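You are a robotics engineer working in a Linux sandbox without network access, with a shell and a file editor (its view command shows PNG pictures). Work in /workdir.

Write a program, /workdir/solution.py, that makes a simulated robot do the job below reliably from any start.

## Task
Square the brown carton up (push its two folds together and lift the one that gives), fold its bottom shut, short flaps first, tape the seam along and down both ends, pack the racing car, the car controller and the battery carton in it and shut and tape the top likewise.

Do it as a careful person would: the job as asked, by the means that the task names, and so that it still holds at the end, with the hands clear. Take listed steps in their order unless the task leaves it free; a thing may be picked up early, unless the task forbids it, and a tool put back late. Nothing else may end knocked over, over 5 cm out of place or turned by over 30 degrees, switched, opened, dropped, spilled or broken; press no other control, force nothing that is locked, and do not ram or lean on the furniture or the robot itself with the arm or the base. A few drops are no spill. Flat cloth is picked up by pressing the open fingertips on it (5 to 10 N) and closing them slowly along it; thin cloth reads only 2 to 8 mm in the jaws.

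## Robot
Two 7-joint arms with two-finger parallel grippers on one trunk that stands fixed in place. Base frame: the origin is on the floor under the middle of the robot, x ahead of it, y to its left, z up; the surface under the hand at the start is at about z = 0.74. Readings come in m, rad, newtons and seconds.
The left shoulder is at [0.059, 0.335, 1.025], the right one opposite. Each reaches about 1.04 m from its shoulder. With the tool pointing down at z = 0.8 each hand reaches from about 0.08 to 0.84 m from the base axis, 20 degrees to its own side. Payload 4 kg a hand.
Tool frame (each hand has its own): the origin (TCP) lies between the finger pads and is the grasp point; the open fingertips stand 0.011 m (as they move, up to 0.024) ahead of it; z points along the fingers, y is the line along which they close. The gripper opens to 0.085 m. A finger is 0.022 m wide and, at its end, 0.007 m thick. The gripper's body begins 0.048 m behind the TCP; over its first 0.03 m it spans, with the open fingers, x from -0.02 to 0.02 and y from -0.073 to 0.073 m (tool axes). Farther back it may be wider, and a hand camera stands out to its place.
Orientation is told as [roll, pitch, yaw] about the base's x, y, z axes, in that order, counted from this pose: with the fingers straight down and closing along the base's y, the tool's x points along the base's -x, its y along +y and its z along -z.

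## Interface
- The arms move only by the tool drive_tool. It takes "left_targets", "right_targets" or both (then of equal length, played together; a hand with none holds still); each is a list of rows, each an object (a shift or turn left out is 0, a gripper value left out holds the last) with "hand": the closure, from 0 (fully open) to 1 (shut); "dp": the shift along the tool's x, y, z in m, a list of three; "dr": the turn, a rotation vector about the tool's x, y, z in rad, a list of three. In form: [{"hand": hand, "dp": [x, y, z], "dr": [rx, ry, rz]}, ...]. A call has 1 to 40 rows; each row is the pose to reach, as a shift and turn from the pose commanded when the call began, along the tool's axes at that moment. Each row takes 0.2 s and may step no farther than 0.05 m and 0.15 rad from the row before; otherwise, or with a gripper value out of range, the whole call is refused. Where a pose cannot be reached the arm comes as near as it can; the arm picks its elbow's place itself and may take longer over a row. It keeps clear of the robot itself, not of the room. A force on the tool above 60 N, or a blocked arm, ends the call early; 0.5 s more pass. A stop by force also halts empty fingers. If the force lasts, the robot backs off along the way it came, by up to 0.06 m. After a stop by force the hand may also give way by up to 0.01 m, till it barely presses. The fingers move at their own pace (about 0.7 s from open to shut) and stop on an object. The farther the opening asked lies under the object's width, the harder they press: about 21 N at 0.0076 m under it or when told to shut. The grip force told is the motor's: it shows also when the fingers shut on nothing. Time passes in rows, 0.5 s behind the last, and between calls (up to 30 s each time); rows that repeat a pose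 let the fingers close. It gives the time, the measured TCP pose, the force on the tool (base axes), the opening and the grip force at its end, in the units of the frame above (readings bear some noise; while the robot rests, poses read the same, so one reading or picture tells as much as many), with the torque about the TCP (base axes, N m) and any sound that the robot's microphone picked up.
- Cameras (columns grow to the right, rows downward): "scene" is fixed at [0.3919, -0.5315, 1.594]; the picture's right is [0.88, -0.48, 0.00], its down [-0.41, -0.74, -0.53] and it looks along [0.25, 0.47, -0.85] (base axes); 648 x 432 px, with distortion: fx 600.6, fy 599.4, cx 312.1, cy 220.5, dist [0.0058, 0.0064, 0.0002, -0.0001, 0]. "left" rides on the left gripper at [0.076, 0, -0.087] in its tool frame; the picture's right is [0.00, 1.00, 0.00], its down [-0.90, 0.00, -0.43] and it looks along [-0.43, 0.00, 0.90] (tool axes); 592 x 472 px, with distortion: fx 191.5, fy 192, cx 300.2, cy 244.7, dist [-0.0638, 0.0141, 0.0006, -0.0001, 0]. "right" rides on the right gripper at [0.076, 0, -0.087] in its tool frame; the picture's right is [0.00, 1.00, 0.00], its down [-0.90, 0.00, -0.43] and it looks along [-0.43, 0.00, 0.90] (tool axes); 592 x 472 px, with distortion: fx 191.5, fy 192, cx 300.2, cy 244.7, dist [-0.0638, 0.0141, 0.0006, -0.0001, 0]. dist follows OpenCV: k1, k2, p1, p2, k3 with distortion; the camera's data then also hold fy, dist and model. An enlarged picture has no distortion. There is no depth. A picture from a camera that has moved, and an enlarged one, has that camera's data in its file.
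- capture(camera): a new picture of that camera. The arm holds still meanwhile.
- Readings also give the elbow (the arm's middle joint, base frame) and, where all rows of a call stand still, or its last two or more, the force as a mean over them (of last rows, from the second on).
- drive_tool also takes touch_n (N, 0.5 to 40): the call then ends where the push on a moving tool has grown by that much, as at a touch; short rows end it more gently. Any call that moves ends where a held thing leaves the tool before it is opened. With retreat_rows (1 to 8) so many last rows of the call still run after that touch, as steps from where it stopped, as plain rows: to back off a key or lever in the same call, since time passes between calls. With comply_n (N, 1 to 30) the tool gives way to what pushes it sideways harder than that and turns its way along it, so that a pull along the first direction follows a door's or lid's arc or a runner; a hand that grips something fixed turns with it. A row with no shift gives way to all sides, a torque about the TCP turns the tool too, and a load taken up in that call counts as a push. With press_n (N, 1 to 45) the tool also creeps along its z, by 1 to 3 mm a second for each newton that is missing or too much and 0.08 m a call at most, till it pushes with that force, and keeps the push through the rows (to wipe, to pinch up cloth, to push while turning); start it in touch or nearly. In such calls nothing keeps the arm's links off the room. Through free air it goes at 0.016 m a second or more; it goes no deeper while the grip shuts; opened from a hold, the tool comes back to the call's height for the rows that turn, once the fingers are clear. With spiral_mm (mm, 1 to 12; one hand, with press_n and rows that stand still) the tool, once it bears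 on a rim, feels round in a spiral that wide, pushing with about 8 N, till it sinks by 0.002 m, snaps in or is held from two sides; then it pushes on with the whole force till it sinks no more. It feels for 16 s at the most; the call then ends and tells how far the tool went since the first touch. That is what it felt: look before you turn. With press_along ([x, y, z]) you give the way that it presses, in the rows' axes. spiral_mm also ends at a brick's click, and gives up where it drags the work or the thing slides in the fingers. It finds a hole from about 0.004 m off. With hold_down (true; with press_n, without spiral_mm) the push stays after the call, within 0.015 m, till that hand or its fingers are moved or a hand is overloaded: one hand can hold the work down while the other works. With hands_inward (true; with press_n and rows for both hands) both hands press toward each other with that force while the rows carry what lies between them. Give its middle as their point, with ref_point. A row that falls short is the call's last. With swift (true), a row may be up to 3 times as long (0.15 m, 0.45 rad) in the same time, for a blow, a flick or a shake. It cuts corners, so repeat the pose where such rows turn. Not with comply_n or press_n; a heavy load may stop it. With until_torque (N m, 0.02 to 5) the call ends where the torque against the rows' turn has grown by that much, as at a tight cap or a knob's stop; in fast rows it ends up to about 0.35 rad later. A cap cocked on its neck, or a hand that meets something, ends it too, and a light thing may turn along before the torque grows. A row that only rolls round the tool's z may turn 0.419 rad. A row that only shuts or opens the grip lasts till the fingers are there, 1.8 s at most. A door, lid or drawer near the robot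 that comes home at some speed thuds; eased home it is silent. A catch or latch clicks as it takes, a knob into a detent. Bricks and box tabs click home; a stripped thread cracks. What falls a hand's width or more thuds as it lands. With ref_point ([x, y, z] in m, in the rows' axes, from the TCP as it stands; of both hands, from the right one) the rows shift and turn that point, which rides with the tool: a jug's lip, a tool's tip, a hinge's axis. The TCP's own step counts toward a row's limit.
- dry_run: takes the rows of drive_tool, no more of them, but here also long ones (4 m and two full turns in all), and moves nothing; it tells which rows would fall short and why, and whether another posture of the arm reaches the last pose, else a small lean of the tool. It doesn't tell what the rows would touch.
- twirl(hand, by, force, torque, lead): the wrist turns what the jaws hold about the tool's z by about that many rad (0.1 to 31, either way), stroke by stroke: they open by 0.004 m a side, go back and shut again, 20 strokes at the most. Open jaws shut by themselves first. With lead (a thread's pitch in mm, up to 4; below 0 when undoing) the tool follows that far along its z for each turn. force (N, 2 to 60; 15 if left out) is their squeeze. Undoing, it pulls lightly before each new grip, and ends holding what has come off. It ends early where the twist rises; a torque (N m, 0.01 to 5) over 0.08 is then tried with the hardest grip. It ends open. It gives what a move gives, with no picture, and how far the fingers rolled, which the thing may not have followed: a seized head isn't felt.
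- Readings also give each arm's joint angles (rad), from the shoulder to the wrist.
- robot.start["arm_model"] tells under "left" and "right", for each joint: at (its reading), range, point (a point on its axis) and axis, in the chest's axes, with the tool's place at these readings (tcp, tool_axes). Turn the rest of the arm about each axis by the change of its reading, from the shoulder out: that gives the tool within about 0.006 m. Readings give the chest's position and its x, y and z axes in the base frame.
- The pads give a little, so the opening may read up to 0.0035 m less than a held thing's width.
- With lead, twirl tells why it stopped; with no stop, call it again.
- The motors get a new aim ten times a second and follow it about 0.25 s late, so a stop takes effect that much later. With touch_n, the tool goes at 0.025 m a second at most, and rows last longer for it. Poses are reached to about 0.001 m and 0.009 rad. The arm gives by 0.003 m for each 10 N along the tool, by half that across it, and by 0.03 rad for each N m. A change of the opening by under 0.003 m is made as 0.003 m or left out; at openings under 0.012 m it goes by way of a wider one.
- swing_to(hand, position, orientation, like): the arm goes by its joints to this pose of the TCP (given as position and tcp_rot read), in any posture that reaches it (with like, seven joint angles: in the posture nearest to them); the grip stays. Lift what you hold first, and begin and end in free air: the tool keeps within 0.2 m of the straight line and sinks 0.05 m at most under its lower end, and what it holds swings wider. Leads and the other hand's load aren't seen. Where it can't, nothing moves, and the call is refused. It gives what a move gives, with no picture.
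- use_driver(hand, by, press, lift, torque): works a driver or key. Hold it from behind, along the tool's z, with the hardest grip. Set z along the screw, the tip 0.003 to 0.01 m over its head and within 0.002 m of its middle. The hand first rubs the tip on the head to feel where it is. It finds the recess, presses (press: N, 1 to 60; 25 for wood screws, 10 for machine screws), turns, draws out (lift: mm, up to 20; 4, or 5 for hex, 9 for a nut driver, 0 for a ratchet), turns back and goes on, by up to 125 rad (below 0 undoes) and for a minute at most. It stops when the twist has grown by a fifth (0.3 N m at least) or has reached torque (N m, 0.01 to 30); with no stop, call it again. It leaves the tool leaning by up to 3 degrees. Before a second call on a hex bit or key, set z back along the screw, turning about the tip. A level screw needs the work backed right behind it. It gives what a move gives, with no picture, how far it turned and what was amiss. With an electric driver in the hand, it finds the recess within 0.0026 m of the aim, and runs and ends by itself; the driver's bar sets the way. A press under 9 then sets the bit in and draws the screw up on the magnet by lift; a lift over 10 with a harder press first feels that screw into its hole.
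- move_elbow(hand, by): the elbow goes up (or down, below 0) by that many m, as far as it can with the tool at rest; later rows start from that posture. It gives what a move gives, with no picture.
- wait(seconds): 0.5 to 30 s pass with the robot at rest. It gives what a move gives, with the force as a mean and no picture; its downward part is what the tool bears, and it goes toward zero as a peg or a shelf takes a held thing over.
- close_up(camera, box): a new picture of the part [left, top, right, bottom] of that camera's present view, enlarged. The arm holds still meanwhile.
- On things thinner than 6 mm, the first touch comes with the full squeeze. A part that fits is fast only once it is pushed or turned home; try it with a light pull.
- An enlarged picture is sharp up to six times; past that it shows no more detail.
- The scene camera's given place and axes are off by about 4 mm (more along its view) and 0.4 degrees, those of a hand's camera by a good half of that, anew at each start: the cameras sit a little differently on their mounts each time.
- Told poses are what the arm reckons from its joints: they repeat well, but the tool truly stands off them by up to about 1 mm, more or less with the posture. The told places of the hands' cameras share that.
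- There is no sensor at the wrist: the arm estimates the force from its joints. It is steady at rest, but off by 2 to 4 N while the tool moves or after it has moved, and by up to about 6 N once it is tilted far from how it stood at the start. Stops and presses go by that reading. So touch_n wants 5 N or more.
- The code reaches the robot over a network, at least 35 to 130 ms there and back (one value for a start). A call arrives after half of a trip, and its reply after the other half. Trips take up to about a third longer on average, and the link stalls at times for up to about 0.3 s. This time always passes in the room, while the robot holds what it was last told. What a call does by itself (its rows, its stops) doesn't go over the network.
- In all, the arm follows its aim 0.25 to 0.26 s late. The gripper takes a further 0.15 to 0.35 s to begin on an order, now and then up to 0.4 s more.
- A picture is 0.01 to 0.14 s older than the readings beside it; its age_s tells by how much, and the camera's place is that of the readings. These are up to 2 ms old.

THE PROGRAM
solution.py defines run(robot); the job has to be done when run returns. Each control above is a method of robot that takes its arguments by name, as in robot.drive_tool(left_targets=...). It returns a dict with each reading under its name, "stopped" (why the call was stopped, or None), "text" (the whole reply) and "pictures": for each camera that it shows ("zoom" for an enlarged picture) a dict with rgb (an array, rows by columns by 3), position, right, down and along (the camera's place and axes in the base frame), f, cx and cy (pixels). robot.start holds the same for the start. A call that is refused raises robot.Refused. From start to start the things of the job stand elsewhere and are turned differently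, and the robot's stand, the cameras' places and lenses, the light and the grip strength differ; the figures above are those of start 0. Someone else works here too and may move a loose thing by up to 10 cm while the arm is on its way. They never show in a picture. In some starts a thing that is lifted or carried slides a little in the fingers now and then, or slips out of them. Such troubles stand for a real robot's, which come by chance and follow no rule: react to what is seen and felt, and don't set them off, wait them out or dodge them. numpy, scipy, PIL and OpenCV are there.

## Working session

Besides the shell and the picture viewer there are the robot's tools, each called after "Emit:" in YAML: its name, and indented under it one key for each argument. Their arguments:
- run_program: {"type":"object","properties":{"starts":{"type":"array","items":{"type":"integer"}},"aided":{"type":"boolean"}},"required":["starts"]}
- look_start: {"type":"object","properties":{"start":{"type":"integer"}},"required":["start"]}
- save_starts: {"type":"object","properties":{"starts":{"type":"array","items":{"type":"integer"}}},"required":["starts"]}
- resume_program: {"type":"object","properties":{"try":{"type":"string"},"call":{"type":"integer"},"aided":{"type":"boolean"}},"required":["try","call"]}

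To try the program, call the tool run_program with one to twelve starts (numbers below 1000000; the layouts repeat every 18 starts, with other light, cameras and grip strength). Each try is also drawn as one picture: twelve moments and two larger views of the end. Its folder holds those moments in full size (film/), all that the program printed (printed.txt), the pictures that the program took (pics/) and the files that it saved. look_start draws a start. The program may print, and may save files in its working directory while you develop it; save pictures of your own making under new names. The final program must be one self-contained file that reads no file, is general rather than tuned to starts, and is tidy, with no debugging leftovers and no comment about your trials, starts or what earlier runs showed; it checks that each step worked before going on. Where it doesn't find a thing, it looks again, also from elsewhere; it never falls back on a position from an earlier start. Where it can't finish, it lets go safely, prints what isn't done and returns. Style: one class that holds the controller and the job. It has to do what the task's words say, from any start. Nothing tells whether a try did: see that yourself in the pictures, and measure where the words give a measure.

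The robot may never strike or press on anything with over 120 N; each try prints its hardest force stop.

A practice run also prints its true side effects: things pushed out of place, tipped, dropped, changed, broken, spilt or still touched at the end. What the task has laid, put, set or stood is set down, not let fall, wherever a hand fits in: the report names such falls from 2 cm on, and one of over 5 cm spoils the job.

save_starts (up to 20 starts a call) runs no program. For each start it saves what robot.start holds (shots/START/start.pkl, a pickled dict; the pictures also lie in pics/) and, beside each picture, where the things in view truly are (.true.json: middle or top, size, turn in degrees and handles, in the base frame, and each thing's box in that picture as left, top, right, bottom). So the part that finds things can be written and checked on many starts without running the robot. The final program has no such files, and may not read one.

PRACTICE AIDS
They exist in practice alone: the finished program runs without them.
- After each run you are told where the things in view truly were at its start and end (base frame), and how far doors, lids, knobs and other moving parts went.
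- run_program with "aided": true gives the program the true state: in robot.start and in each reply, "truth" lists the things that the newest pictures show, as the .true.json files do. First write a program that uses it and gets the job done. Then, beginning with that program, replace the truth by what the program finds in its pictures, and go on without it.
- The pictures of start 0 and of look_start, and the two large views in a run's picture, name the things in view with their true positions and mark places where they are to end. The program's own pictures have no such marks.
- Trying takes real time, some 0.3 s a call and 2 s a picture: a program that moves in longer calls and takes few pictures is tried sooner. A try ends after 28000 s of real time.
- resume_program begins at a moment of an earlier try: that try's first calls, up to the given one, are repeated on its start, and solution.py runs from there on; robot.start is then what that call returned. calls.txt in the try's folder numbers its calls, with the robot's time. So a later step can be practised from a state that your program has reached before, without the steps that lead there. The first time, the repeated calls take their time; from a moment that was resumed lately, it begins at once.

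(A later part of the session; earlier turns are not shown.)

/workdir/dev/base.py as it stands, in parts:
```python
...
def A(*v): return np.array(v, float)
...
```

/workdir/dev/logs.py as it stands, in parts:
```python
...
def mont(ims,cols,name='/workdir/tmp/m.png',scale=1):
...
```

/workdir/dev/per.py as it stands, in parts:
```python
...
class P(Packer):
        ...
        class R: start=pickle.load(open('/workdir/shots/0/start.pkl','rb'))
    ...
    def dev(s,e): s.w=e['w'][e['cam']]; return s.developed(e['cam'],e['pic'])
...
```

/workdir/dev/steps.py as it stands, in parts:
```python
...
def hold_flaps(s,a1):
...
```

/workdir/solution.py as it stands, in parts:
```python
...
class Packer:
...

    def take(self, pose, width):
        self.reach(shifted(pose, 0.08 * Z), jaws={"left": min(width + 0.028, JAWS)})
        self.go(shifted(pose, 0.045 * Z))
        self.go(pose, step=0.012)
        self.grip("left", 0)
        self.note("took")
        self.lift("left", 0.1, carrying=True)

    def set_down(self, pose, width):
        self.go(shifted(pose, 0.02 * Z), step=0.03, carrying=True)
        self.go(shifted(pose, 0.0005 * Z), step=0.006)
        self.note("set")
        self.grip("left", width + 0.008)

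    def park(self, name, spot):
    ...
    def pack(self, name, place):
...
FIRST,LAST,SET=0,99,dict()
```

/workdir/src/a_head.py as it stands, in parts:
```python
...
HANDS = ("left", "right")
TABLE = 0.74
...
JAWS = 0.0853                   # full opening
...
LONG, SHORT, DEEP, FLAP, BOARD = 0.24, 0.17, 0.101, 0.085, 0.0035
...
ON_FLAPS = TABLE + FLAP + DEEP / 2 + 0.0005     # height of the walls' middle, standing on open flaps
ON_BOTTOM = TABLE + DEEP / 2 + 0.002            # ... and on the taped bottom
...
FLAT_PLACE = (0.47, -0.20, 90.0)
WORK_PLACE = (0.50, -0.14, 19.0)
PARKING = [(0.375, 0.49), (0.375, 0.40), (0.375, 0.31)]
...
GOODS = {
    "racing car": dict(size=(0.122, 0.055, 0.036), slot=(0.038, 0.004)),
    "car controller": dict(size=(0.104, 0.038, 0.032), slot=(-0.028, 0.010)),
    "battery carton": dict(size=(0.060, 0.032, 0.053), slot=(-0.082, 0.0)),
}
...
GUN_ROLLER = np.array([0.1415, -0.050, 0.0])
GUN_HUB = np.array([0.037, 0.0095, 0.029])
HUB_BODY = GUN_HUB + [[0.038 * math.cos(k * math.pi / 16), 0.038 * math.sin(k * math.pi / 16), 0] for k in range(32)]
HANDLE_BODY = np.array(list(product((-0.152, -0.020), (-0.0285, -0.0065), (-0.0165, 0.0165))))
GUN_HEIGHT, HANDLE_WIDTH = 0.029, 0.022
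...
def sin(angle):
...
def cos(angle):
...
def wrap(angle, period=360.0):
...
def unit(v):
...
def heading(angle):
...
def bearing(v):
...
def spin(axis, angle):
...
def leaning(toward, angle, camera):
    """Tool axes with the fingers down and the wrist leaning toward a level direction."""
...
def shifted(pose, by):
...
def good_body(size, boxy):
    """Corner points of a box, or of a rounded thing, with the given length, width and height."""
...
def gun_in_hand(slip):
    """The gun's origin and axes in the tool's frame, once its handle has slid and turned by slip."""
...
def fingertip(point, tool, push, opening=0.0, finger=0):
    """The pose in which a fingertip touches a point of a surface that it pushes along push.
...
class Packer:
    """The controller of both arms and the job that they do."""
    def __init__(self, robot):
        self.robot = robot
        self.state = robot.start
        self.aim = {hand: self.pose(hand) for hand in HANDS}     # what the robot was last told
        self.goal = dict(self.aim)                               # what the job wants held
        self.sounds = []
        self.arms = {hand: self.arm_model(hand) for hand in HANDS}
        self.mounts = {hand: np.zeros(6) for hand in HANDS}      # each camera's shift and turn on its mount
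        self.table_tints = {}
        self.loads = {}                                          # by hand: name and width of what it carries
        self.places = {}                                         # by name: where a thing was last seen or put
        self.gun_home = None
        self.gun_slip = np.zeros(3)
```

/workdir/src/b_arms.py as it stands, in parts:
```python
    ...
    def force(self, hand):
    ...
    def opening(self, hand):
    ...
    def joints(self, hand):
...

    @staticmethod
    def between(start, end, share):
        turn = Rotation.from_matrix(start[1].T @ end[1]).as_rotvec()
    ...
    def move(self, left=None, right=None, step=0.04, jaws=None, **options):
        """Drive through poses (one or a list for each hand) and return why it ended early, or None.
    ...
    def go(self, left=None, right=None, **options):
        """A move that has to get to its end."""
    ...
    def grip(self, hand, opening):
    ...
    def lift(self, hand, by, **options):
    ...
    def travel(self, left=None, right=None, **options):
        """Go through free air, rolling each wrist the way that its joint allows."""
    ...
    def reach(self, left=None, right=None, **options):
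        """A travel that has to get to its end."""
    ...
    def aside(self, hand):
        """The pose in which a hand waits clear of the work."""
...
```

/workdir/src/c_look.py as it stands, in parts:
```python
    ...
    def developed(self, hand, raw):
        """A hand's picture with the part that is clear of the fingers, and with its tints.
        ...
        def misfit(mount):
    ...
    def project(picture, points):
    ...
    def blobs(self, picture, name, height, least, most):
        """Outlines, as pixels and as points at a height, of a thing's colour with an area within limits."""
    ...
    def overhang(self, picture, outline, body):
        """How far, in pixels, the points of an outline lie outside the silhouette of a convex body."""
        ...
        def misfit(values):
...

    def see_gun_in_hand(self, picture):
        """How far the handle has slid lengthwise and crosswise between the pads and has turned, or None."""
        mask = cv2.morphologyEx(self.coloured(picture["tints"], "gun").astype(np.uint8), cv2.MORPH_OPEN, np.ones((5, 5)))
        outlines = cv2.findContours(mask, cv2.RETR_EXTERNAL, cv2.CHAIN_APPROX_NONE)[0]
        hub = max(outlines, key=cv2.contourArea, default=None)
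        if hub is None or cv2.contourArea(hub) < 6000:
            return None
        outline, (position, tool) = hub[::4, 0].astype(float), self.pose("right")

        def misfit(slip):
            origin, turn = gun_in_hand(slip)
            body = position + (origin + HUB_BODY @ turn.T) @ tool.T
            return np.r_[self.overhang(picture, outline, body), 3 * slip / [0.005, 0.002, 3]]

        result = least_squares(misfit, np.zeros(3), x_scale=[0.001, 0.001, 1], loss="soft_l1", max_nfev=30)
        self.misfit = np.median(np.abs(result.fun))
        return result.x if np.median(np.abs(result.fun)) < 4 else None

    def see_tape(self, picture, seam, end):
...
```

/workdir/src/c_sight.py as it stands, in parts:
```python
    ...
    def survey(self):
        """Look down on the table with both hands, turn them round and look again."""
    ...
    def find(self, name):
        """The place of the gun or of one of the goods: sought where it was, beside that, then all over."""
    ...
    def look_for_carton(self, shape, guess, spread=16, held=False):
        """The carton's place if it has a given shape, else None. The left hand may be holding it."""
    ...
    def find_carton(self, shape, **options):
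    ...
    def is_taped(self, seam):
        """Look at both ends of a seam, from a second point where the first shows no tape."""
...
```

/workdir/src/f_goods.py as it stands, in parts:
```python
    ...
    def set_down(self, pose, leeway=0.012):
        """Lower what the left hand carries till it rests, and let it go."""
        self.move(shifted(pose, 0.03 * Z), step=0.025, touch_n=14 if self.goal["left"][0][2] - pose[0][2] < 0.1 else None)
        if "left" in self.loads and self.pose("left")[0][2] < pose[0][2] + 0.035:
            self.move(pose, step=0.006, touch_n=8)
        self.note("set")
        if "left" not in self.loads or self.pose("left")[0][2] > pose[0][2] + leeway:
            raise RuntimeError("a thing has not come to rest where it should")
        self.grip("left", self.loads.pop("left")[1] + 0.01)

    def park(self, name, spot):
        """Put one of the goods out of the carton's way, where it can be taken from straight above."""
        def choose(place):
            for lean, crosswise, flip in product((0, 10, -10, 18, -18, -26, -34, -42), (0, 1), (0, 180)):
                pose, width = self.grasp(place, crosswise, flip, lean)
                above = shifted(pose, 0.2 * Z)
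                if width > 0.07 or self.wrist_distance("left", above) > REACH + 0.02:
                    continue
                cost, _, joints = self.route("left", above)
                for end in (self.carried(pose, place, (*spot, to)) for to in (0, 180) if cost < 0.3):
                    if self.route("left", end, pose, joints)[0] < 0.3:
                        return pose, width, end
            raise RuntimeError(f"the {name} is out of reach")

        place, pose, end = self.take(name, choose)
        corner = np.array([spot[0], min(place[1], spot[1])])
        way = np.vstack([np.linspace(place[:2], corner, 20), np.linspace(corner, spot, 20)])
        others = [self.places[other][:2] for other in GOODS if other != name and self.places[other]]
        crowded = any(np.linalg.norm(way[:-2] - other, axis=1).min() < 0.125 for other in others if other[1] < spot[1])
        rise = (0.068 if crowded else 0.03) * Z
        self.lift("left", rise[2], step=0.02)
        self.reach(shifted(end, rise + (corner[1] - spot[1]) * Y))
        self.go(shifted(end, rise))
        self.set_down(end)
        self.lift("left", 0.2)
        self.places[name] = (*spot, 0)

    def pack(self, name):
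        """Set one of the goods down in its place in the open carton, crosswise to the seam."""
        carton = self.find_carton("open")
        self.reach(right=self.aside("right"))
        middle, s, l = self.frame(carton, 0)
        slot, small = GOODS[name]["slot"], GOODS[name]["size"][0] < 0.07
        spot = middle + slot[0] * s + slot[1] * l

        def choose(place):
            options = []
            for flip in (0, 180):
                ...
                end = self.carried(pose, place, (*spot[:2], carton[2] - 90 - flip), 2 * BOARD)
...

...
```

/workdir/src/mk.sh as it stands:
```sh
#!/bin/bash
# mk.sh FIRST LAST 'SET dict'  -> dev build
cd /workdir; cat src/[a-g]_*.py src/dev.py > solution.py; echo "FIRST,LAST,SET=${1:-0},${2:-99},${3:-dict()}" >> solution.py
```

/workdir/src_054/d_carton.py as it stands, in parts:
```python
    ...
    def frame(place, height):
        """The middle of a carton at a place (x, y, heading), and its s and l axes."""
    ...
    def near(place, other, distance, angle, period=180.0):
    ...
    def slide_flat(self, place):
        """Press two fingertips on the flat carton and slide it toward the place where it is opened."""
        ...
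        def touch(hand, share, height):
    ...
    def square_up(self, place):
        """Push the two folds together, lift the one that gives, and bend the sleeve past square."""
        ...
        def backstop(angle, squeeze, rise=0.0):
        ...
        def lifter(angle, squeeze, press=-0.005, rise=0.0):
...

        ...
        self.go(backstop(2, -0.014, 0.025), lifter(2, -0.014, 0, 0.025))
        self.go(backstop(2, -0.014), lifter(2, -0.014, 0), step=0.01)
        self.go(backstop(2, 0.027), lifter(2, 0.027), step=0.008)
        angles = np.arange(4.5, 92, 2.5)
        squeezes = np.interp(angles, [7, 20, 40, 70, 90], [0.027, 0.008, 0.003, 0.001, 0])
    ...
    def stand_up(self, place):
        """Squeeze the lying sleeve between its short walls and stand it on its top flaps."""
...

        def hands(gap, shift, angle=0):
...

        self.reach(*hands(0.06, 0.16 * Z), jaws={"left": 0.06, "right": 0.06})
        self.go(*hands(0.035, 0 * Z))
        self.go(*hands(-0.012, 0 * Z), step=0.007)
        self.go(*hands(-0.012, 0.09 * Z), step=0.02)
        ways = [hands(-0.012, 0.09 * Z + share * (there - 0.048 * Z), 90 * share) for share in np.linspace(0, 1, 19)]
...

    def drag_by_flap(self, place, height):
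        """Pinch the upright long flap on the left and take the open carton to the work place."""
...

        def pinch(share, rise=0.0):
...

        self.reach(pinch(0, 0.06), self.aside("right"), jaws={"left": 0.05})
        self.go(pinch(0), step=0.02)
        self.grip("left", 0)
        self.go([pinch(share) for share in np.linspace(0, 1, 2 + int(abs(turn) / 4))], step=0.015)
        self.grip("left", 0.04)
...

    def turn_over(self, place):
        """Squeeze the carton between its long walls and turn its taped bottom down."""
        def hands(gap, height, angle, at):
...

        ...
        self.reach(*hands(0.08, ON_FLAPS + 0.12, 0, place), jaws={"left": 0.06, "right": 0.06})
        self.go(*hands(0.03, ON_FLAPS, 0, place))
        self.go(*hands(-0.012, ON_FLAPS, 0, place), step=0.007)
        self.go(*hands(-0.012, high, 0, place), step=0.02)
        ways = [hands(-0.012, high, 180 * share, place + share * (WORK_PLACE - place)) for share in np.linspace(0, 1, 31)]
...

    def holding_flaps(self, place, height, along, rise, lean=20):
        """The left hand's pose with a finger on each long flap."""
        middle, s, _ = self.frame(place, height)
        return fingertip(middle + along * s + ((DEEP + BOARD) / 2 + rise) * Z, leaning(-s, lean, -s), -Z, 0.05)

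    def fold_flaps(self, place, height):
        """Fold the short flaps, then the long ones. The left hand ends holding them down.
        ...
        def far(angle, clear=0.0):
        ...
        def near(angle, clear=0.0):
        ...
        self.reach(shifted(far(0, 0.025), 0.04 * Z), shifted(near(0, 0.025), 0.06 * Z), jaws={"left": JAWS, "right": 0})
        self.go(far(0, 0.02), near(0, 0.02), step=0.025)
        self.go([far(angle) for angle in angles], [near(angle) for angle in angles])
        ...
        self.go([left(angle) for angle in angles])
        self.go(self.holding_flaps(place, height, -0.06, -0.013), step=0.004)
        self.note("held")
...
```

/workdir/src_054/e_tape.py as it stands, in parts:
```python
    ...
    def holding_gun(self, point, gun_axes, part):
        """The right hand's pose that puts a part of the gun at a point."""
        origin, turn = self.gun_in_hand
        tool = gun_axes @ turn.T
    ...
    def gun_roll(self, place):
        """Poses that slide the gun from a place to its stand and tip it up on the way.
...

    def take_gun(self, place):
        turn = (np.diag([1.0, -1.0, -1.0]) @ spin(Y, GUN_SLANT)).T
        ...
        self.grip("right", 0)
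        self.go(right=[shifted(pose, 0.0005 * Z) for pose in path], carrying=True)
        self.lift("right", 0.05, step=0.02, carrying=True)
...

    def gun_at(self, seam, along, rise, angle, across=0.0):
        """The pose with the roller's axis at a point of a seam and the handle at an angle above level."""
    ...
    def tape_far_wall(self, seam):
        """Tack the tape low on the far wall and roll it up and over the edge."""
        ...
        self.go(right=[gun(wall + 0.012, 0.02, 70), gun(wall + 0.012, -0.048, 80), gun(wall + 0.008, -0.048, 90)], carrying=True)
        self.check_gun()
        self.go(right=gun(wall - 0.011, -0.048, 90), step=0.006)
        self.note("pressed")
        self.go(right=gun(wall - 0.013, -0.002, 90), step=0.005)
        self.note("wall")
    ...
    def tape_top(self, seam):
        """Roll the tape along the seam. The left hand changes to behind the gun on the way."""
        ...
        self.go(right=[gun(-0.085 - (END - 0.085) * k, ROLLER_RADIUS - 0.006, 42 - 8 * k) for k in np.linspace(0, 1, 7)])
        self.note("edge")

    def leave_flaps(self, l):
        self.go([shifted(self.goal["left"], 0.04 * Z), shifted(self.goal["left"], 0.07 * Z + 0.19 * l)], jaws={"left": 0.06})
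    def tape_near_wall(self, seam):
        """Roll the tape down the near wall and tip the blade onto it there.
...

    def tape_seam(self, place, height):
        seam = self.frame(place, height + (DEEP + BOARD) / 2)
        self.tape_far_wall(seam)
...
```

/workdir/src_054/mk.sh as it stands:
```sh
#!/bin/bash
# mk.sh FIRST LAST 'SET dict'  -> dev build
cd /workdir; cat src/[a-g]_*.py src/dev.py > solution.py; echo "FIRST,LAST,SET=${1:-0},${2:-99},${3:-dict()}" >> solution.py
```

```bash
cd /workdir && python3 - <<'EOF'
import re
def sub(f,a,b,n=1):
    t=open('src/'+f).read(); assert t.count(a)>=1,(f,a); open('src/'+f,'w').write(t.replace(a,b) if n==0 else t.replace(a,b,n))

# ---- arms: guarded descent
sub('b_arms.py','''    @staticmethod
    def sweep(''','''    def lower(self, left=None, right=None, step=0.02):
        """Come down close beside something, and end at an unexpected touch."""
        self.go(left, right, step=step, touch_n=12)

    def squeeze(self, across, least):
        """Make sure that the carton pushes the hands apart."""
        self.note("squeeze")
        if (self.force("left") - self.force("right")) @ across < 2 * least:
            raise RuntimeError("the carton is not between the hands")

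    @staticmethod
    def sweep(''')

# ---- look: hover check
sub('c_look.py','''    def see_gun_in_hand(self, picture):''','''    def lies_at(self, picture, name, place):
        """Whether what shows of the gun's hub or of one of the goods lies within its outline at a place."""
        body = good_body(place[3], True) if name in GOODS else HUB_BODY + GUN_HEIGHT * Z
        body = [place[0], place[1], TABLE] + body @ spin(Z, place[2]).T
        scale = np.linalg.norm(picture["eye"] - body.mean(axis=0)) / picture["f"]
        misses = [np.percentile(self.overhang(picture, outline, body), 95) * scale
                  for outline, _ in self.blobs(picture, name, body[:, 2].mean(), 0.0012, 0.03)]
        self.note("hover %s" % np.round(np.array(misses) * 1e3, 1))
        return min(misses, default=1) < 0.006

    def see_gun_in_hand(self, picture):''')

# ---- carton: guards
sub('d_carton.py','''        self.go(backstop(2, -0.014), lifter(2, -0.014, 0), step=0.01)
        self.go(backstop(2, 0.027), lifter(2, 0.027), step=0.008)
''','''        self.lower(backstop(2, -0.014), lifter(2, -0.014, 0), 0.01)
        self.go(backstop(2, 0.027), lifter(2, 0.027), step=0.008)
        self.squeeze(s, 20)
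''')
sub('d_carton.py','''        self.go(*hands(0.035, 0 * Z))
        self.go(*hands(-0.012, 0 * Z), step=0.007)
''','''        self.lower(*hands(0.035, 0 * Z))
        self.go(*hands(-0.012, 0 * Z), step=0.007)
        self.squeeze(s, 9)
''')
sub('d_carton.py','''        self.go(pinch(0), step=0.02)
        self.grip("left", 0)
''','''        self.lower(pinch(0))
        self.grip("left", 0)
        self.note("pinch")
''')
sub('d_carton.py','''        self.go(*hands(0.03, ON_FLAPS, 0, place))
        self.go(*hands(-0.012, ON_FLAPS, 0, place), step=0.007)
''','''        self.lower(*hands(0.03, ON_FLAPS, 0, place))
        self.go(*hands(-0.012, ON_FLAPS, 0, place), step=0.007)
        self.squeeze(heading(place[2] + 90), 9)
''')
sub('d_carton.py','''    def holding_flaps(self, place, height, along, rise, lean=20):
        """The left hand's pose with a finger on each long flap."""
        middle, s, _ = self.frame(place, height)
        return fingertip(middle + along * s + ((DEEP + BOARD) / 2 + rise) * Z, leaning(-s, lean, -s), -Z, 0.05)
''','''    def hold_flaps(self, place, height):
        """Press the long flaps down with the left hand, a finger on each."""
        middle, s, _ = self.frame(place, height + (DEEP + BOARD) / 2)
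        pose = fingertip(middle - 0.06 * s - 0.013 * Z, leaning(-s, 20, -s), -Z, 0.05)
        if np.linalg.norm(self.goal["left"][0] - pose[0]) > 0.035:
            self.lift("left", max(pose[0][2] + 0.1 - self.goal["left"][0][2], 0))
            self.reach(shifted(pose, 0.1 * Z), jaws={"left": 0.07})
            self.go(shifted(pose, 0.02 * Z), step=0.01)
        self.go(pose, step=0.004)
''')
sub('d_carton.py','''self.go(self.holding_flaps(place, height, -0.06, -0.013), step=0.004)''','''self.hold_flaps(place, height)''')
sub('d_carton.py','''        self.go(far(0, 0.02), near(0, 0.02), step=0.025)''','''        self.lower(far(0, 0.02), near(0, 0.02))''')

# ---- goods: generic take
t=open('src/f_goods.py').read()
a=t.index('    def take(self'); b=t.index('    def set_down')
t=t[:a]+t[b:]
t=t.replace('self.take(name, choose)','self.take("left", name, choose)')
t=t.replace('''        self.move(shifted(pose, 0.03 * Z), step=0.025, touch_n=14 if self.goal["left"][0][2] - pose[0][2] < 0.1 else None)
        if "left" in self.loads and self.pose("left")[0][2] < pose[0][2] + 0.035:
            self.move(pose, step=0.006, touch_n=8)
''','''        self.move(pose, step=0.006, touch_n=8)
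''')
t=t.replace('''    def pack(self, name):
        """Set one of the goods down in its place in the open carton, crosswise to the seam."""
        carton = self.find_carton("open")
        self.reach(right=self.aside("right"))
''','''    def pack(self, name, carton):
        """Set one of the goods down in its place in the open carton, crosswise to the seam."""
        self.reach(right=self.aside("right"))
''')
open('src/f_goods.py','w').write(t)
open('src/c_sight.py','a').write('''
    def take(self, hand, name, choose):
        """Close a hand on a thing, after a last look that it still lies where it was found.

        choose(place) gives the hand's pose, the width to be gripped and the pose to end in.
        """
        place, confirmed = self.find(name), False
        for _ in range(5):
            pose, width, end = choose(place)
            above = shifted(pose, (0.2 if name in GOODS else 0.13) * Z)
            self.reach(**{hand: above}, jaws={hand: min(width + 0.03, JAWS)})
            self.go(**{hand: shifted(pose, 0.065 * Z)})
            if self.lies_at(self.picture(hand), name, place) or confirmed:
                break
            self.go(**{hand: above})
            seen = self.find(name)
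            place, confirmed = seen, self.near(seen, place, 0.007, 7)
        else:
            raise RuntimeError(f"the {name} does not stay in its place")
        self.lower(**{hand: pose})
        self.grip(hand, 0)
        self.note("took")
        if abs(self.opening(hand) - width) > 0.006:
            raise RuntimeError(f"the fingers have not closed on the {name}")
        self.loads[hand] = name, width
        return place, pose, end
''')

# ---- tape
t=open('src/e_tape.py').read()
t=t.replace('origin, turn = self.gun_in_hand','origin, turn = gun_in_hand(self.gun_slip)').replace(', carrying=True','')
a=t.index('    def take_gun'); b=t.index('    def gun_at')
t=t[:a]+'''    def take_gun(self):
        self.gun_slip = np.zeros(3)
        place, _, _ = self.take("right", "tape gun", lambda place: (self.gun_roll(place)[0], HANDLE_WIDTH, None))
        self.gun_home = self.gun_home or place
        self.go(right=[shifted(pose, 0.0005 * Z) for pose in self.gun_roll(place)])
        self.lift("right", 0.05, step=0.02)

    def gun_sits_well(self):
        """Learn how the gun sits between the pads now, and tell whether it can be used so."""
        slip = self.see_gun_in_hand(self.picture("right"))
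        if slip is not None:
            self.gun_slip = slip
        return slip is not None and np.all(np.abs(slip) < (0.014, 0.008, 12))

    def check_gun(self):
        if not self.gun_sits_well():
            raise RuntimeError("the tape gun has slid too far in the fingers")

    def return_gun(self):
        """Lay the gun back where it was first taken from."""
        self.reach(right=shifted(self.gun_roll(self.gun_home)[-1], 0.05 * Z))
        self.gun_sits_well()
        path = self.gun_roll(self.gun_home)[::-1]
        self.go(right=path[0], step=0.012)
        self.go(right=path)
        del self.loads["right"]
        self.places["tape gun"] = self.gun_home
        self.grip("right", 0.055)
        self.lift("right", 0.15)

'''+t[b:]
t=t.replace('-0.046','-0.041')
t=t.replace('''        self.go(right=[gun(wall + 0.012, 0.02, 70), gun(wall + 0.012, -0.048, 80), gun(wall + 0.008, -0.048, 90)])
        self.check_gun()
''','''        self.check_gun()
        self.go(right=[gun(wall + 0.012, 0.02, 70), gun(wall + 0.012, -0.048, 80), gun(wall + 0.008, -0.048, 90)])
        self.check_gun()
''')
t=t.replace('''        self.note("edge")
''','''        self.note("edge")
        self.gun_sits_well()
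''')
t=t[:t.index('\n    def tape_seam')]
open('src/e_tape.py','w').write(t)
EOF
cat > src/g_job.py <<'EOF'

    # ------------------------------------------------------------------ the job

    def clear_goods(self):
        """Move the goods to the left, the nearest one first and farthest."""
        if not self.places:
            self.survey()
        waiting = {name: self.places[name] or self.find(name) for name in GOODS if name not in self.parked}
        for name in sorted(waiting, key=waiting.get):
            self.park(name, PARKING[len(self.parked)])
            self.parked.append(name)
        self.reach(self.aside("left"))

    def open_carton(self):
        place = self.look_for_carton("flat", self.places.get("carton", (0.53, -0.24, 45)), 90)
        if place is None:
            self.find_carton("lying")
            return
        for _ in range(4):
            if self.near(place, FLAT_PLACE, 0.025, 8, 360):
                break
            self.slide_flat(place)
            self.places["carton"] = FLAT_PLACE
            place = self.find_carton("flat", spread=50)
        else:
            raise RuntimeError("the flat carton does not slide")
        self.square_up(place)
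        self.places["carton"] = (*(place[:2] + SHORT / 2 * heading(place[2])[:2]), place[2])
        self.find_carton("lying")

    def stand_carton(self):
        place = self.look_for_carton("lying", self.places["carton"])
        if place:
            self.stand_up(place)
            self.places["carton"] = (*WORK_PLACE[:2], place[2])
        self.find_carton("standing")

    def fold(self, height, before, after):
        place = self.find_carton(before)
        for _ in range(4):
            if self.near(place, WORK_PLACE, 0.01, 3):
                break
            self.drag_by_flap(place, height)
            self.reach(self.aside("left"))
            self.places["carton"] = WORK_PLACE
            place = self.find_carton(before)
        else:
            raise RuntimeError("the carton does not come to the work place")
        self.fold_flaps(place, height)
        self.find_carton(after, held=True)

    def tape(self, height, shape):
        place = self.places["carton"]
        seam = self.frame(place, height + (DEEP + BOARD) / 2)
        self.hold_flaps(place, height)
        self.take_gun()
        self.tape_far_wall(seam)
        self.tape_top(seam)
        self.tape_near_wall(seam)
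        self.return_gun()
        self.reach(self.aside("left"))
        if not self.is_taped(self.frame(self.find_carton(shape), seam[0][2])):
            raise RuntimeError("the tape does not cover the seam and both ends")

    def turn(self):
        place = self.look_for_carton("bottom up", self.places["carton"])
        if place:
            self.turn_over(place)
            self.places["carton"] = WORK_PLACE
        self.reach(self.aside("left"), self.aside("right"))
        self.find_carton("open")

    def fill(self):
        """Pack the goods one by one till all of them show in the carton."""
        for _ in range(len(GOODS) + 2):
            carton = self.find_carton("open")
            packed = self.see_packed(self.picture("right"), carton)
            if len(packed) == len(GOODS):
                return
            self.pack(next(name for name in GOODS if name not in packed), carton)
        raise RuntimeError("not all the goods show in the carton")

    def let_go(self, hands):
        """Set down what the hands carry and draw them back clear of the work."""
        for hand in hands:
            try:
                if hand == "right" and hand in self.loads:
                    self.lift(hand, max(ON_FLAPS + 0.26 - self.goal[hand][0][2], 0))
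                    self.return_gun()
                elif hand in self.loads:
                    self.move(shifted(self.goal[hand], (TABLE - self.goal[hand][0][2]) * Z), step=0.01, touch_n=8)
            except RuntimeError as trouble:
                print("While letting go:", trouble)
            self.loads.pop(hand, None)
        self.move(jaws={hand: min(self.opening(hand) + 0.02, JAWS) for hand in hands})
        self.move(**{hand: shifted(self.goal[hand], -0.03 * self.goal[hand][1][:, 2]) for hand in hands}, step=0.01)
        self.move(**{hand: shifted(self.goal[hand], max(1.08 - self.goal[hand][0][2], 0) * Z) for hand in hands})
        self.travel(**{hand: self.aside(hand) for hand in hands})

    def attempt(self, step, hands=HANDS, tries=4):
        """Do a step, letting go with some hands and beginning it anew where it goes wrong."""
        for _ in range(tries):
            try:
                step()
                return True
            except (RuntimeError, self.robot.Refused) as trouble:
                print("Trouble:", trouble)
                self.let_go(hands)
        return False

    def steps(self):
        return [
            ("clear the work place", self.clear_goods, HANDS),
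            ("square the carton up", self.open_carton, HANDS),
            ("stand it on end", self.stand_carton, HANDS),
            ("fold its bottom", partial(self.fold, ON_FLAPS, "standing", "bottom up"), HANDS),
            ("tape its bottom", partial(self.tape, ON_FLAPS, "bottom up"), ["right"]),
            ("turn it over", self.turn, HANDS),
            ("pack the goods", self.fill, HANDS),
            ("fold its top", partial(self.fold, ON_BOTTOM, "open", "shut"), HANDS),
            ("tape its top", partial(self.tape, ON_BOTTOM, "shut"), ["right"]),
        ]

    def do_job(self):
        steps = self.steps()
        while steps and self.attempt(*steps[0][1:]):
            del steps[0]
        self.let_go(HANDS)
        print("Not done: " + ", ".join(step[0] for step in steps) if steps else "The carton is packed and taped.")
EOF
python3 - <<'EOF'
t=open('/workdir/src/a_head.py').read()
t=t.replace("        self.gun_home = None\n","        self.parked = []\n        self.gun_home = None\n")
open('/workdir/src/a_head.py','w').write(t)
EOF
cat > src/dev.py <<'EOF'


import pickle,traceback,time
np.set_printoptions(precision=1, suppress=True, linewidth=170)
def _err(p,t,per=180): return 'None' if p is None else '?' if t is None else str(np.array([(p[0]-t[0])*1e3,(p[1]-t[1])*1e3,wrap(p[2]-t[2],per)]))
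def _fmt(p): return 'None' if p is None else '%.3f %.3f %.0f'%tuple(p[:3])
class Dev(Packer):
    log=[]; moves=[]; heard_log=[]; T={}; all={}; out=open('dev.txt','w'); misfit=score=scale=0; support=slit=taped=''
    def say(s,*a): print('t%.0f'%s.state['t'],*a,file=s.out,flush=True)
    def picture(s,cam):
        r=s.robot.capture(camera=cam); t=r.get('truth') or []; s.T={x['name']:x for x in (t['things'] if isinstance(t,dict) else t)}
        s.all=dict(s.all,**s.T); pic=r['pictures'][cam]
        s.log.append(dict(cam=cam,pic=dict(pic,rgb=cv2.imencode('.png',pic['rgb'])[1]),truth=s.T,t=s.state['t'],tag='',pose={h:s.pose(h) for h in HANDS},w={h:s.opening(h) for h in HANDS},mount=s.mounts.get(cam),tint=s.table_tints.get(cam),places=dict(s.places),slip=s.gun_slip))
        return s.developed(cam,pic) if cam in HANDS else pic
    def note(s,tag):
        s.say('  ',tag,'L',s.force('left'),'R',s.force('right'),'w %.1f %.1f'%(s.opening('left')*1e3,s.opening('right')*1e3),' '.join(x[7:] for x in s.heard_log)); s.heard_log.clear()
    def drive(s,rows,jaws,options):
        stop=Packer.drive(s,rows,jaws,options); s.heard_log+=[l for l in s.state['text'].split('\n') if l.startswith('heard')]
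        where=[(f.name,f.lineno) for f in traceback.extract_stack() if f.name in vars(Packer) and f.name not in ('drive','move','go','reach','travel','lift','grip','lower')][-1:]
        s.moves.append(dict(t=s.state['t'],rows=rows,q={h:s.joints(h) for h in HANDS},F={h:s.force(h) for h in HANDS},pose={h:s.pose(h) for h in HANDS},w={h:s.opening(h) for h in HANDS},stop=stop,text=s.state['text'],where=where))
        if stop: s.say('  STOP',where,stop[:150 if 'held' not in stop else 45])
        return stop
    def xy(s,n): t=s.T.get(n); return t and (t['centre'][0],t['centre'][1],t['yaw'])
    def tag(s,x): s.log[-1]['tag']=x; return '#%d'%(len(s.log)-1)
    def see_good(s,picture,name):
        p=Packer.see_good(s,picture,name); s.say('see',s.tag(name),name,_fmt(p),'err',_err(p,s.xy(name)),'mis %.1f'%(s.misfit*1e3),'' if p is None or p[3]==GOODS[name]['size'] else p[3]); return p
    def see_gun(s,picture):
        p=Packer.see_gun(s,picture); s.say('see',s.tag('gun'),'gun',_fmt(p),'err',_err(p,s.xy('red tape gun')),'mis %.1f'%(s.misfit*1e3)); return p
    def lies_at(s,picture,name,place):
        r=Packer.lies_at(s,picture,name,place); s.say('hover',s.tag('hover '+name),name,r,'err',_err(place,s.xy(name if name in GOODS else 'red tape gun'))); return r
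    def see_gun_in_hand(s,picture):
        r=Packer.see_gun_in_hand(s,picture); g=s.T.get('red tape gun'); p,R=s.pose('right'); tr=''
        if g and r is not None:
            c=R.T@(np.array(g['centre'])-p); o,G=gun_in_hand(r); u=unit(R.T@(np.array(g['centre'])-g['handles'][0]))
            tr='err %s true beta %.1f'%((o-c)*1e3,math.degrees(math.atan2(u[2],u[0]))-16)
        s.say('inhand',s.tag('inhand'),None if r is None else r*[1e3,1e3,1],'mis %.1f'%s.misfit,tr); return r
    def see_tape(s,picture,seam,end):
        r=Packer.see_tape(s,picture,seam,end); s.log[-1]['seam']=seam,end; s.say('tape',s.tag('tape'),end,r,np.round(s.taped*100)); return r
    def see_packed(s,picture,place):
        r=Packer.see_packed(s,picture,place); s.tag('packed'); return r
    def true_carton(s,shape):
        t=s.T.get('brown carton back wall'); A=np.array; s.th=s.cz=0
        if t is None: return None
        if shape=='flat':
            ax=t['axis']; d=unit([ax[1],-ax[0],0]); c=A(t['pivot'])+0.205*d; return (c[0],c[1],bearing(d))
        a=unit(t['axis']); P=A(t['pivot']); v=A(t['centre'])-P
        d=Rotation.from_rotvec(a*0.00175/0.12).as_matrix()@unit(v-a*(v@a)); th=180-t['now']
        u=-cos(th)*d+sin(th)*np.cross(d,a); C=P+0.12*d-0.085*u; s.th=th; s.cz=C[2]
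        return (C[0],C[1],bearing(d))
    def see_carton(s,picture,shape,guess,spread):
        s.slit=''; p,sure=Packer.see_carton(s,picture,shape,guess,spread); s.log[-1]['guess']=guess,spread
        s.say('see',s.tag(shape),shape,_fmt(p),sure,'err',_err(p,s.true_carton(shape),360 if shape=='flat' else 180),'sc %.2f'%s.score,s.support,'%.1f'%s.scale,np.round(s.slit,2).tolist() if shape=='flat' else 'wall %.0f z %.3f'%(s.th,s.cz),
              ' '.join('%s%s=%.0f'%(n.split()[2][0],n.split()[3][0],t['now']) for n,t in sorted(s.T.items()) if 'flap' in n and abs(t['now'])>1.5 and abs(t['now']-90)>1.5))
        return p,sure
    def attempt(s,step,hands=HANDS,tries=TRIES if 'TRIES' in globals() else 4):
        def wrapped():
            s.say('STEP',getattr(step,'func',step).__name__)
            try: step()
            except (RuntimeError,s.robot.Refused) as e:
                s.say('TROUBLE',e,[(f.name,f.lineno) for f in traceback.extract_tb(e.__traceback__)][1:-1]); print('t%.0f'%s.state['t'],end=' '); s.picture('scene'); s.tag('trouble'); raise
        return Packer.attempt(s,wrapped,hands,s.tries)
    tries=3
    def steps(s): return Packer.steps(s)[FIRST:LAST]
def run(robot):
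    s=Dev(robot)
    try:
        for k,v in SET.items(): setattr(s,k,v)
        s.do_job(); print('t%.0f'%s.state['t'])
    finally:
        pickle.dump(s.log,open('log.pkl','wb')); pickle.dump(s.moves,open('moves.pkl','wb'))
EOF
src/mk.sh 0 99 && python3 -m py_compile solution.py && python3 -m pyflakes solution.py 2>&1 | head
cat > tmp/t2.py <<'EOF'
import sys; sys.path.insert(0,'/workdir/dev')
from per import *
for run in ('054_start8','055_start16'):
    s=P(); s.note=lambda t:None
    for e in log(run):
        if e['cam']=='scene': continue
        pic=s.dev(e)
        if e['tag']=='inhand':
            s.pose=lambda h:e['pose'][h]; r=s.see_gun_in_hand(pic); g=e['truth']['red tape gun']; p,R=e['pose']['right']
            c=R.T@(np.array(g['centre'])-p); u=unit(R.T@(np.array(g['centre'])-g['handles'][0]))
            print(r if r is None else (r*[1e3,1e3,1],(gun_in_hand(r)[0]-c)*1e3),s.misfit,math.degrees(math.atan2(u[2],u[0]))-16)
EOF
python3 tmp/t2.py
```

```text
python3.13: No module named pyflakes
(array([-3.1,  0.2,  3.7]), array([-4.4, -0.1, -1. ])) 1.1407431015683187 -0.4641137795954595
(array([-1.7, -3.1,  2. ]), array([-4.1, -0.3,  1.9])) 0.7000151768082699 -0.34130634236842994
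(array([-2.4,  4.4,  7.2]), array([-3.2,  0.3, -3.5])) 2.072586618599786 0.8339892778599953
(array([-2.4,  2.4,  5.9]), array([-2.6,  0.5, -1.8])) 1.7783803185989058 0.4617475414268668
```

```bash
cd /workdir && cat > tmp/t3.py <<'EOF'
import sys; sys.path.insert(0,'/workdir/dev')
from per import *
ims=[]
for run in ('054_start8','055_start16'):
    s=P(); s.note=lambda t:None
    for e in log(run):
        if e['cam']=='scene': continue
        pic=s.dev(e)
        if e['tag']=='inhand':
            im=pic['rgb'].copy(); p,R=e['pose']['right']; o,G=gun_in_hand(np.zeros(3))
            for B,c in ((HUB_BODY,(0,255,0)),(HANDLE_BODY,(0,255,255)),(GUN_ROLLER+np.outer(np.linspace(-.025,.025,5),Z),(255,255,0))):
                for q in s.project(pic,p+(o+B@G.T)@R.T): cv2.circle(im,tuple(np.clip(q,-999,999).astype(int).tolist()),2,c,-1)
            ims.append(im)
mont(ims,2)
EOF
python3 tmp/t3.py
```

```text
(no output)
```

View /workdir/tmp/m.png

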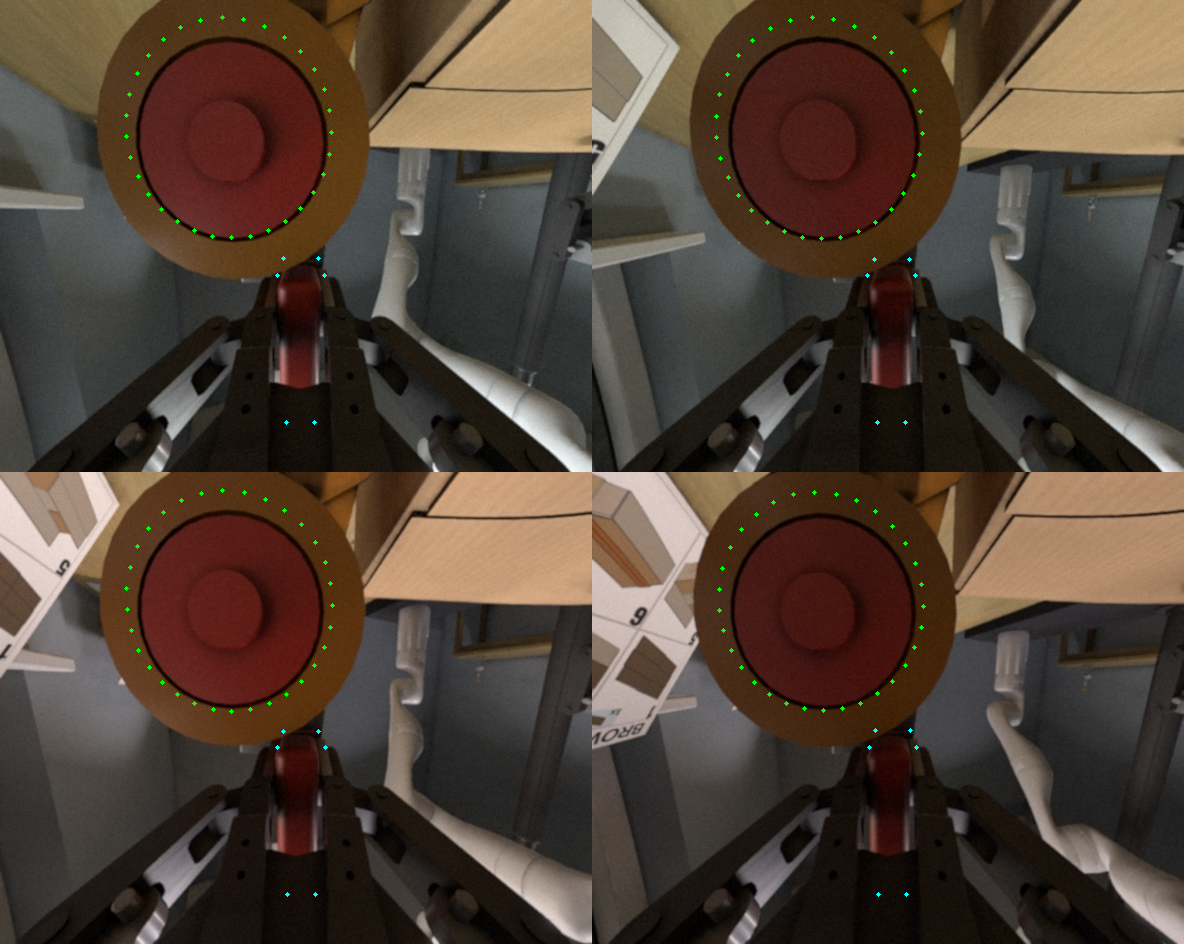

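```bash
cd /workdir && python3 - <<'EOF'
def sub(f,a,b):
    t=open('src/'+f).read(); assert t.count(a)>=1,(f,a); open('src/'+f,'w').write(t.replace(a,b,1))
sub('a_head.py','GUN_HUB = np.array([0.037, 0.0095, 0.029])','GUN_HUB = np.array([0.037, 0.0095, 0.024])')
sub('a_head.py','[[0.038 * math.cos(k * math.pi / 16), 0.038 * math.sin(k * math.pi / 16), 0] for k in range(32)]','0.0365 * np.array([[math.cos(k / 10), math.sin(k / 10), 0] for k in range(63)])')
sub('c_look.py','''        def misfit(slip):
            origin, turn = gun_in_hand(slip)
            body = position + (origin + HUB_BODY @ turn.T) @ tool.T
            return np.r_[self.overhang(picture, outline, body), 3 * slip / [0.005, 0.002, 3]]

        result = least_squares(misfit, np.zeros(3), x_scale=[0.001, 0.001, 1], loss="soft_l1", max_nfev=30)
        self.misfit = np.median(np.abs(result.fun))
        return result.x if np.median(np.abs(result.fun)) < 4 else None
''','''        def misfit(slip):
            origin, turn = gun_in_hand(slip)
            return self.overhang(picture, outline, position + (origin + slip[3] * Y + HUB_BODY @ turn.T) @ tool.T)

        result = least_squares(misfit, np.zeros(4), x_scale=[0.001, 0.001, 1, 0.001], loss="soft_l1", max_nfev=40)
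        self.misfit = np.median(np.abs(result.fun))
        return result.x[:3] if np.median(np.abs(result.fun)) < 2 else None
''')
sub('c_look.py','hub[::4, 0]','hub[:, 0]')
EOF
python3 tmp/t2.py
```

```text
(array([-2.9,  1.9,  0.3]), array([-3.3, -0.1, -4.8])) 0.3497507698621689 -0.4641137795954595
(array([-2.1,  1.7,  0.3]), array([-2.8, -0.3, -4. ])) 0.3494518089269718 -0.34130634236842994
(array([-1. ,  1.4,  1.5]), array([-2.1,  0.3, -3.9])) 0.41320993201684075 0.8339892778599953
(array([-1.5,  1.6,  1.2]), array([-1.4,  0.5, -3.7])) 0.31271257553547116 0.4617475414268668
```

```bash
cd /workdir && python3 - <<'EOF'
def sub(f,a,b):
    t=open('src/'+f).read(); assert t.count(a)>=1,(f,a); open('src/'+f,'w').write(t.replace(a,b,1))
sub('e_tape.py','''        self.gun_home = self.gun_home or place
''','''        self.gun_home = self.gun_home or place
        self.gun_seat = self.see_gun_in_hand(self.picture("right"))
        if self.gun_seat is None:
            del self.loads["right"]
            raise RuntimeError("the tape gun does not show in the hand")
''')
sub('e_tape.py','''        slip = self.see_gun_in_hand(self.picture("right"))
        if slip is not None:
            self.gun_slip = slip
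        return slip is not None and np.all(np.abs(slip) < (0.014, 0.008, 12))
''','''        seat = self.see_gun_in_hand(self.picture("right"))
        if seat is not None:
            self.gun_slip = seat - self.gun_seat
        return seat is not None and np.all(np.abs(self.gun_slip) < (0.014, 0.008, 12))
''')
sub('a_head.py','''        self.gun_home = None
        self.gun_slip = np.zeros(3)
''','''        self.gun_home = None
        self.gun_seat = None                                     # how the gun looked in the hand when taken
        self.gun_slip = np.zeros(3)
''')
sub('dev.py','o,G=gun_in_hand(r);','o,G=gun_in_hand(r-(r if s.gun_seat is None else s.gun_seat));')
EOF
src/mk.sh 0 3 && python3 -m py_compile solution.py
```

```text
(no output)
```

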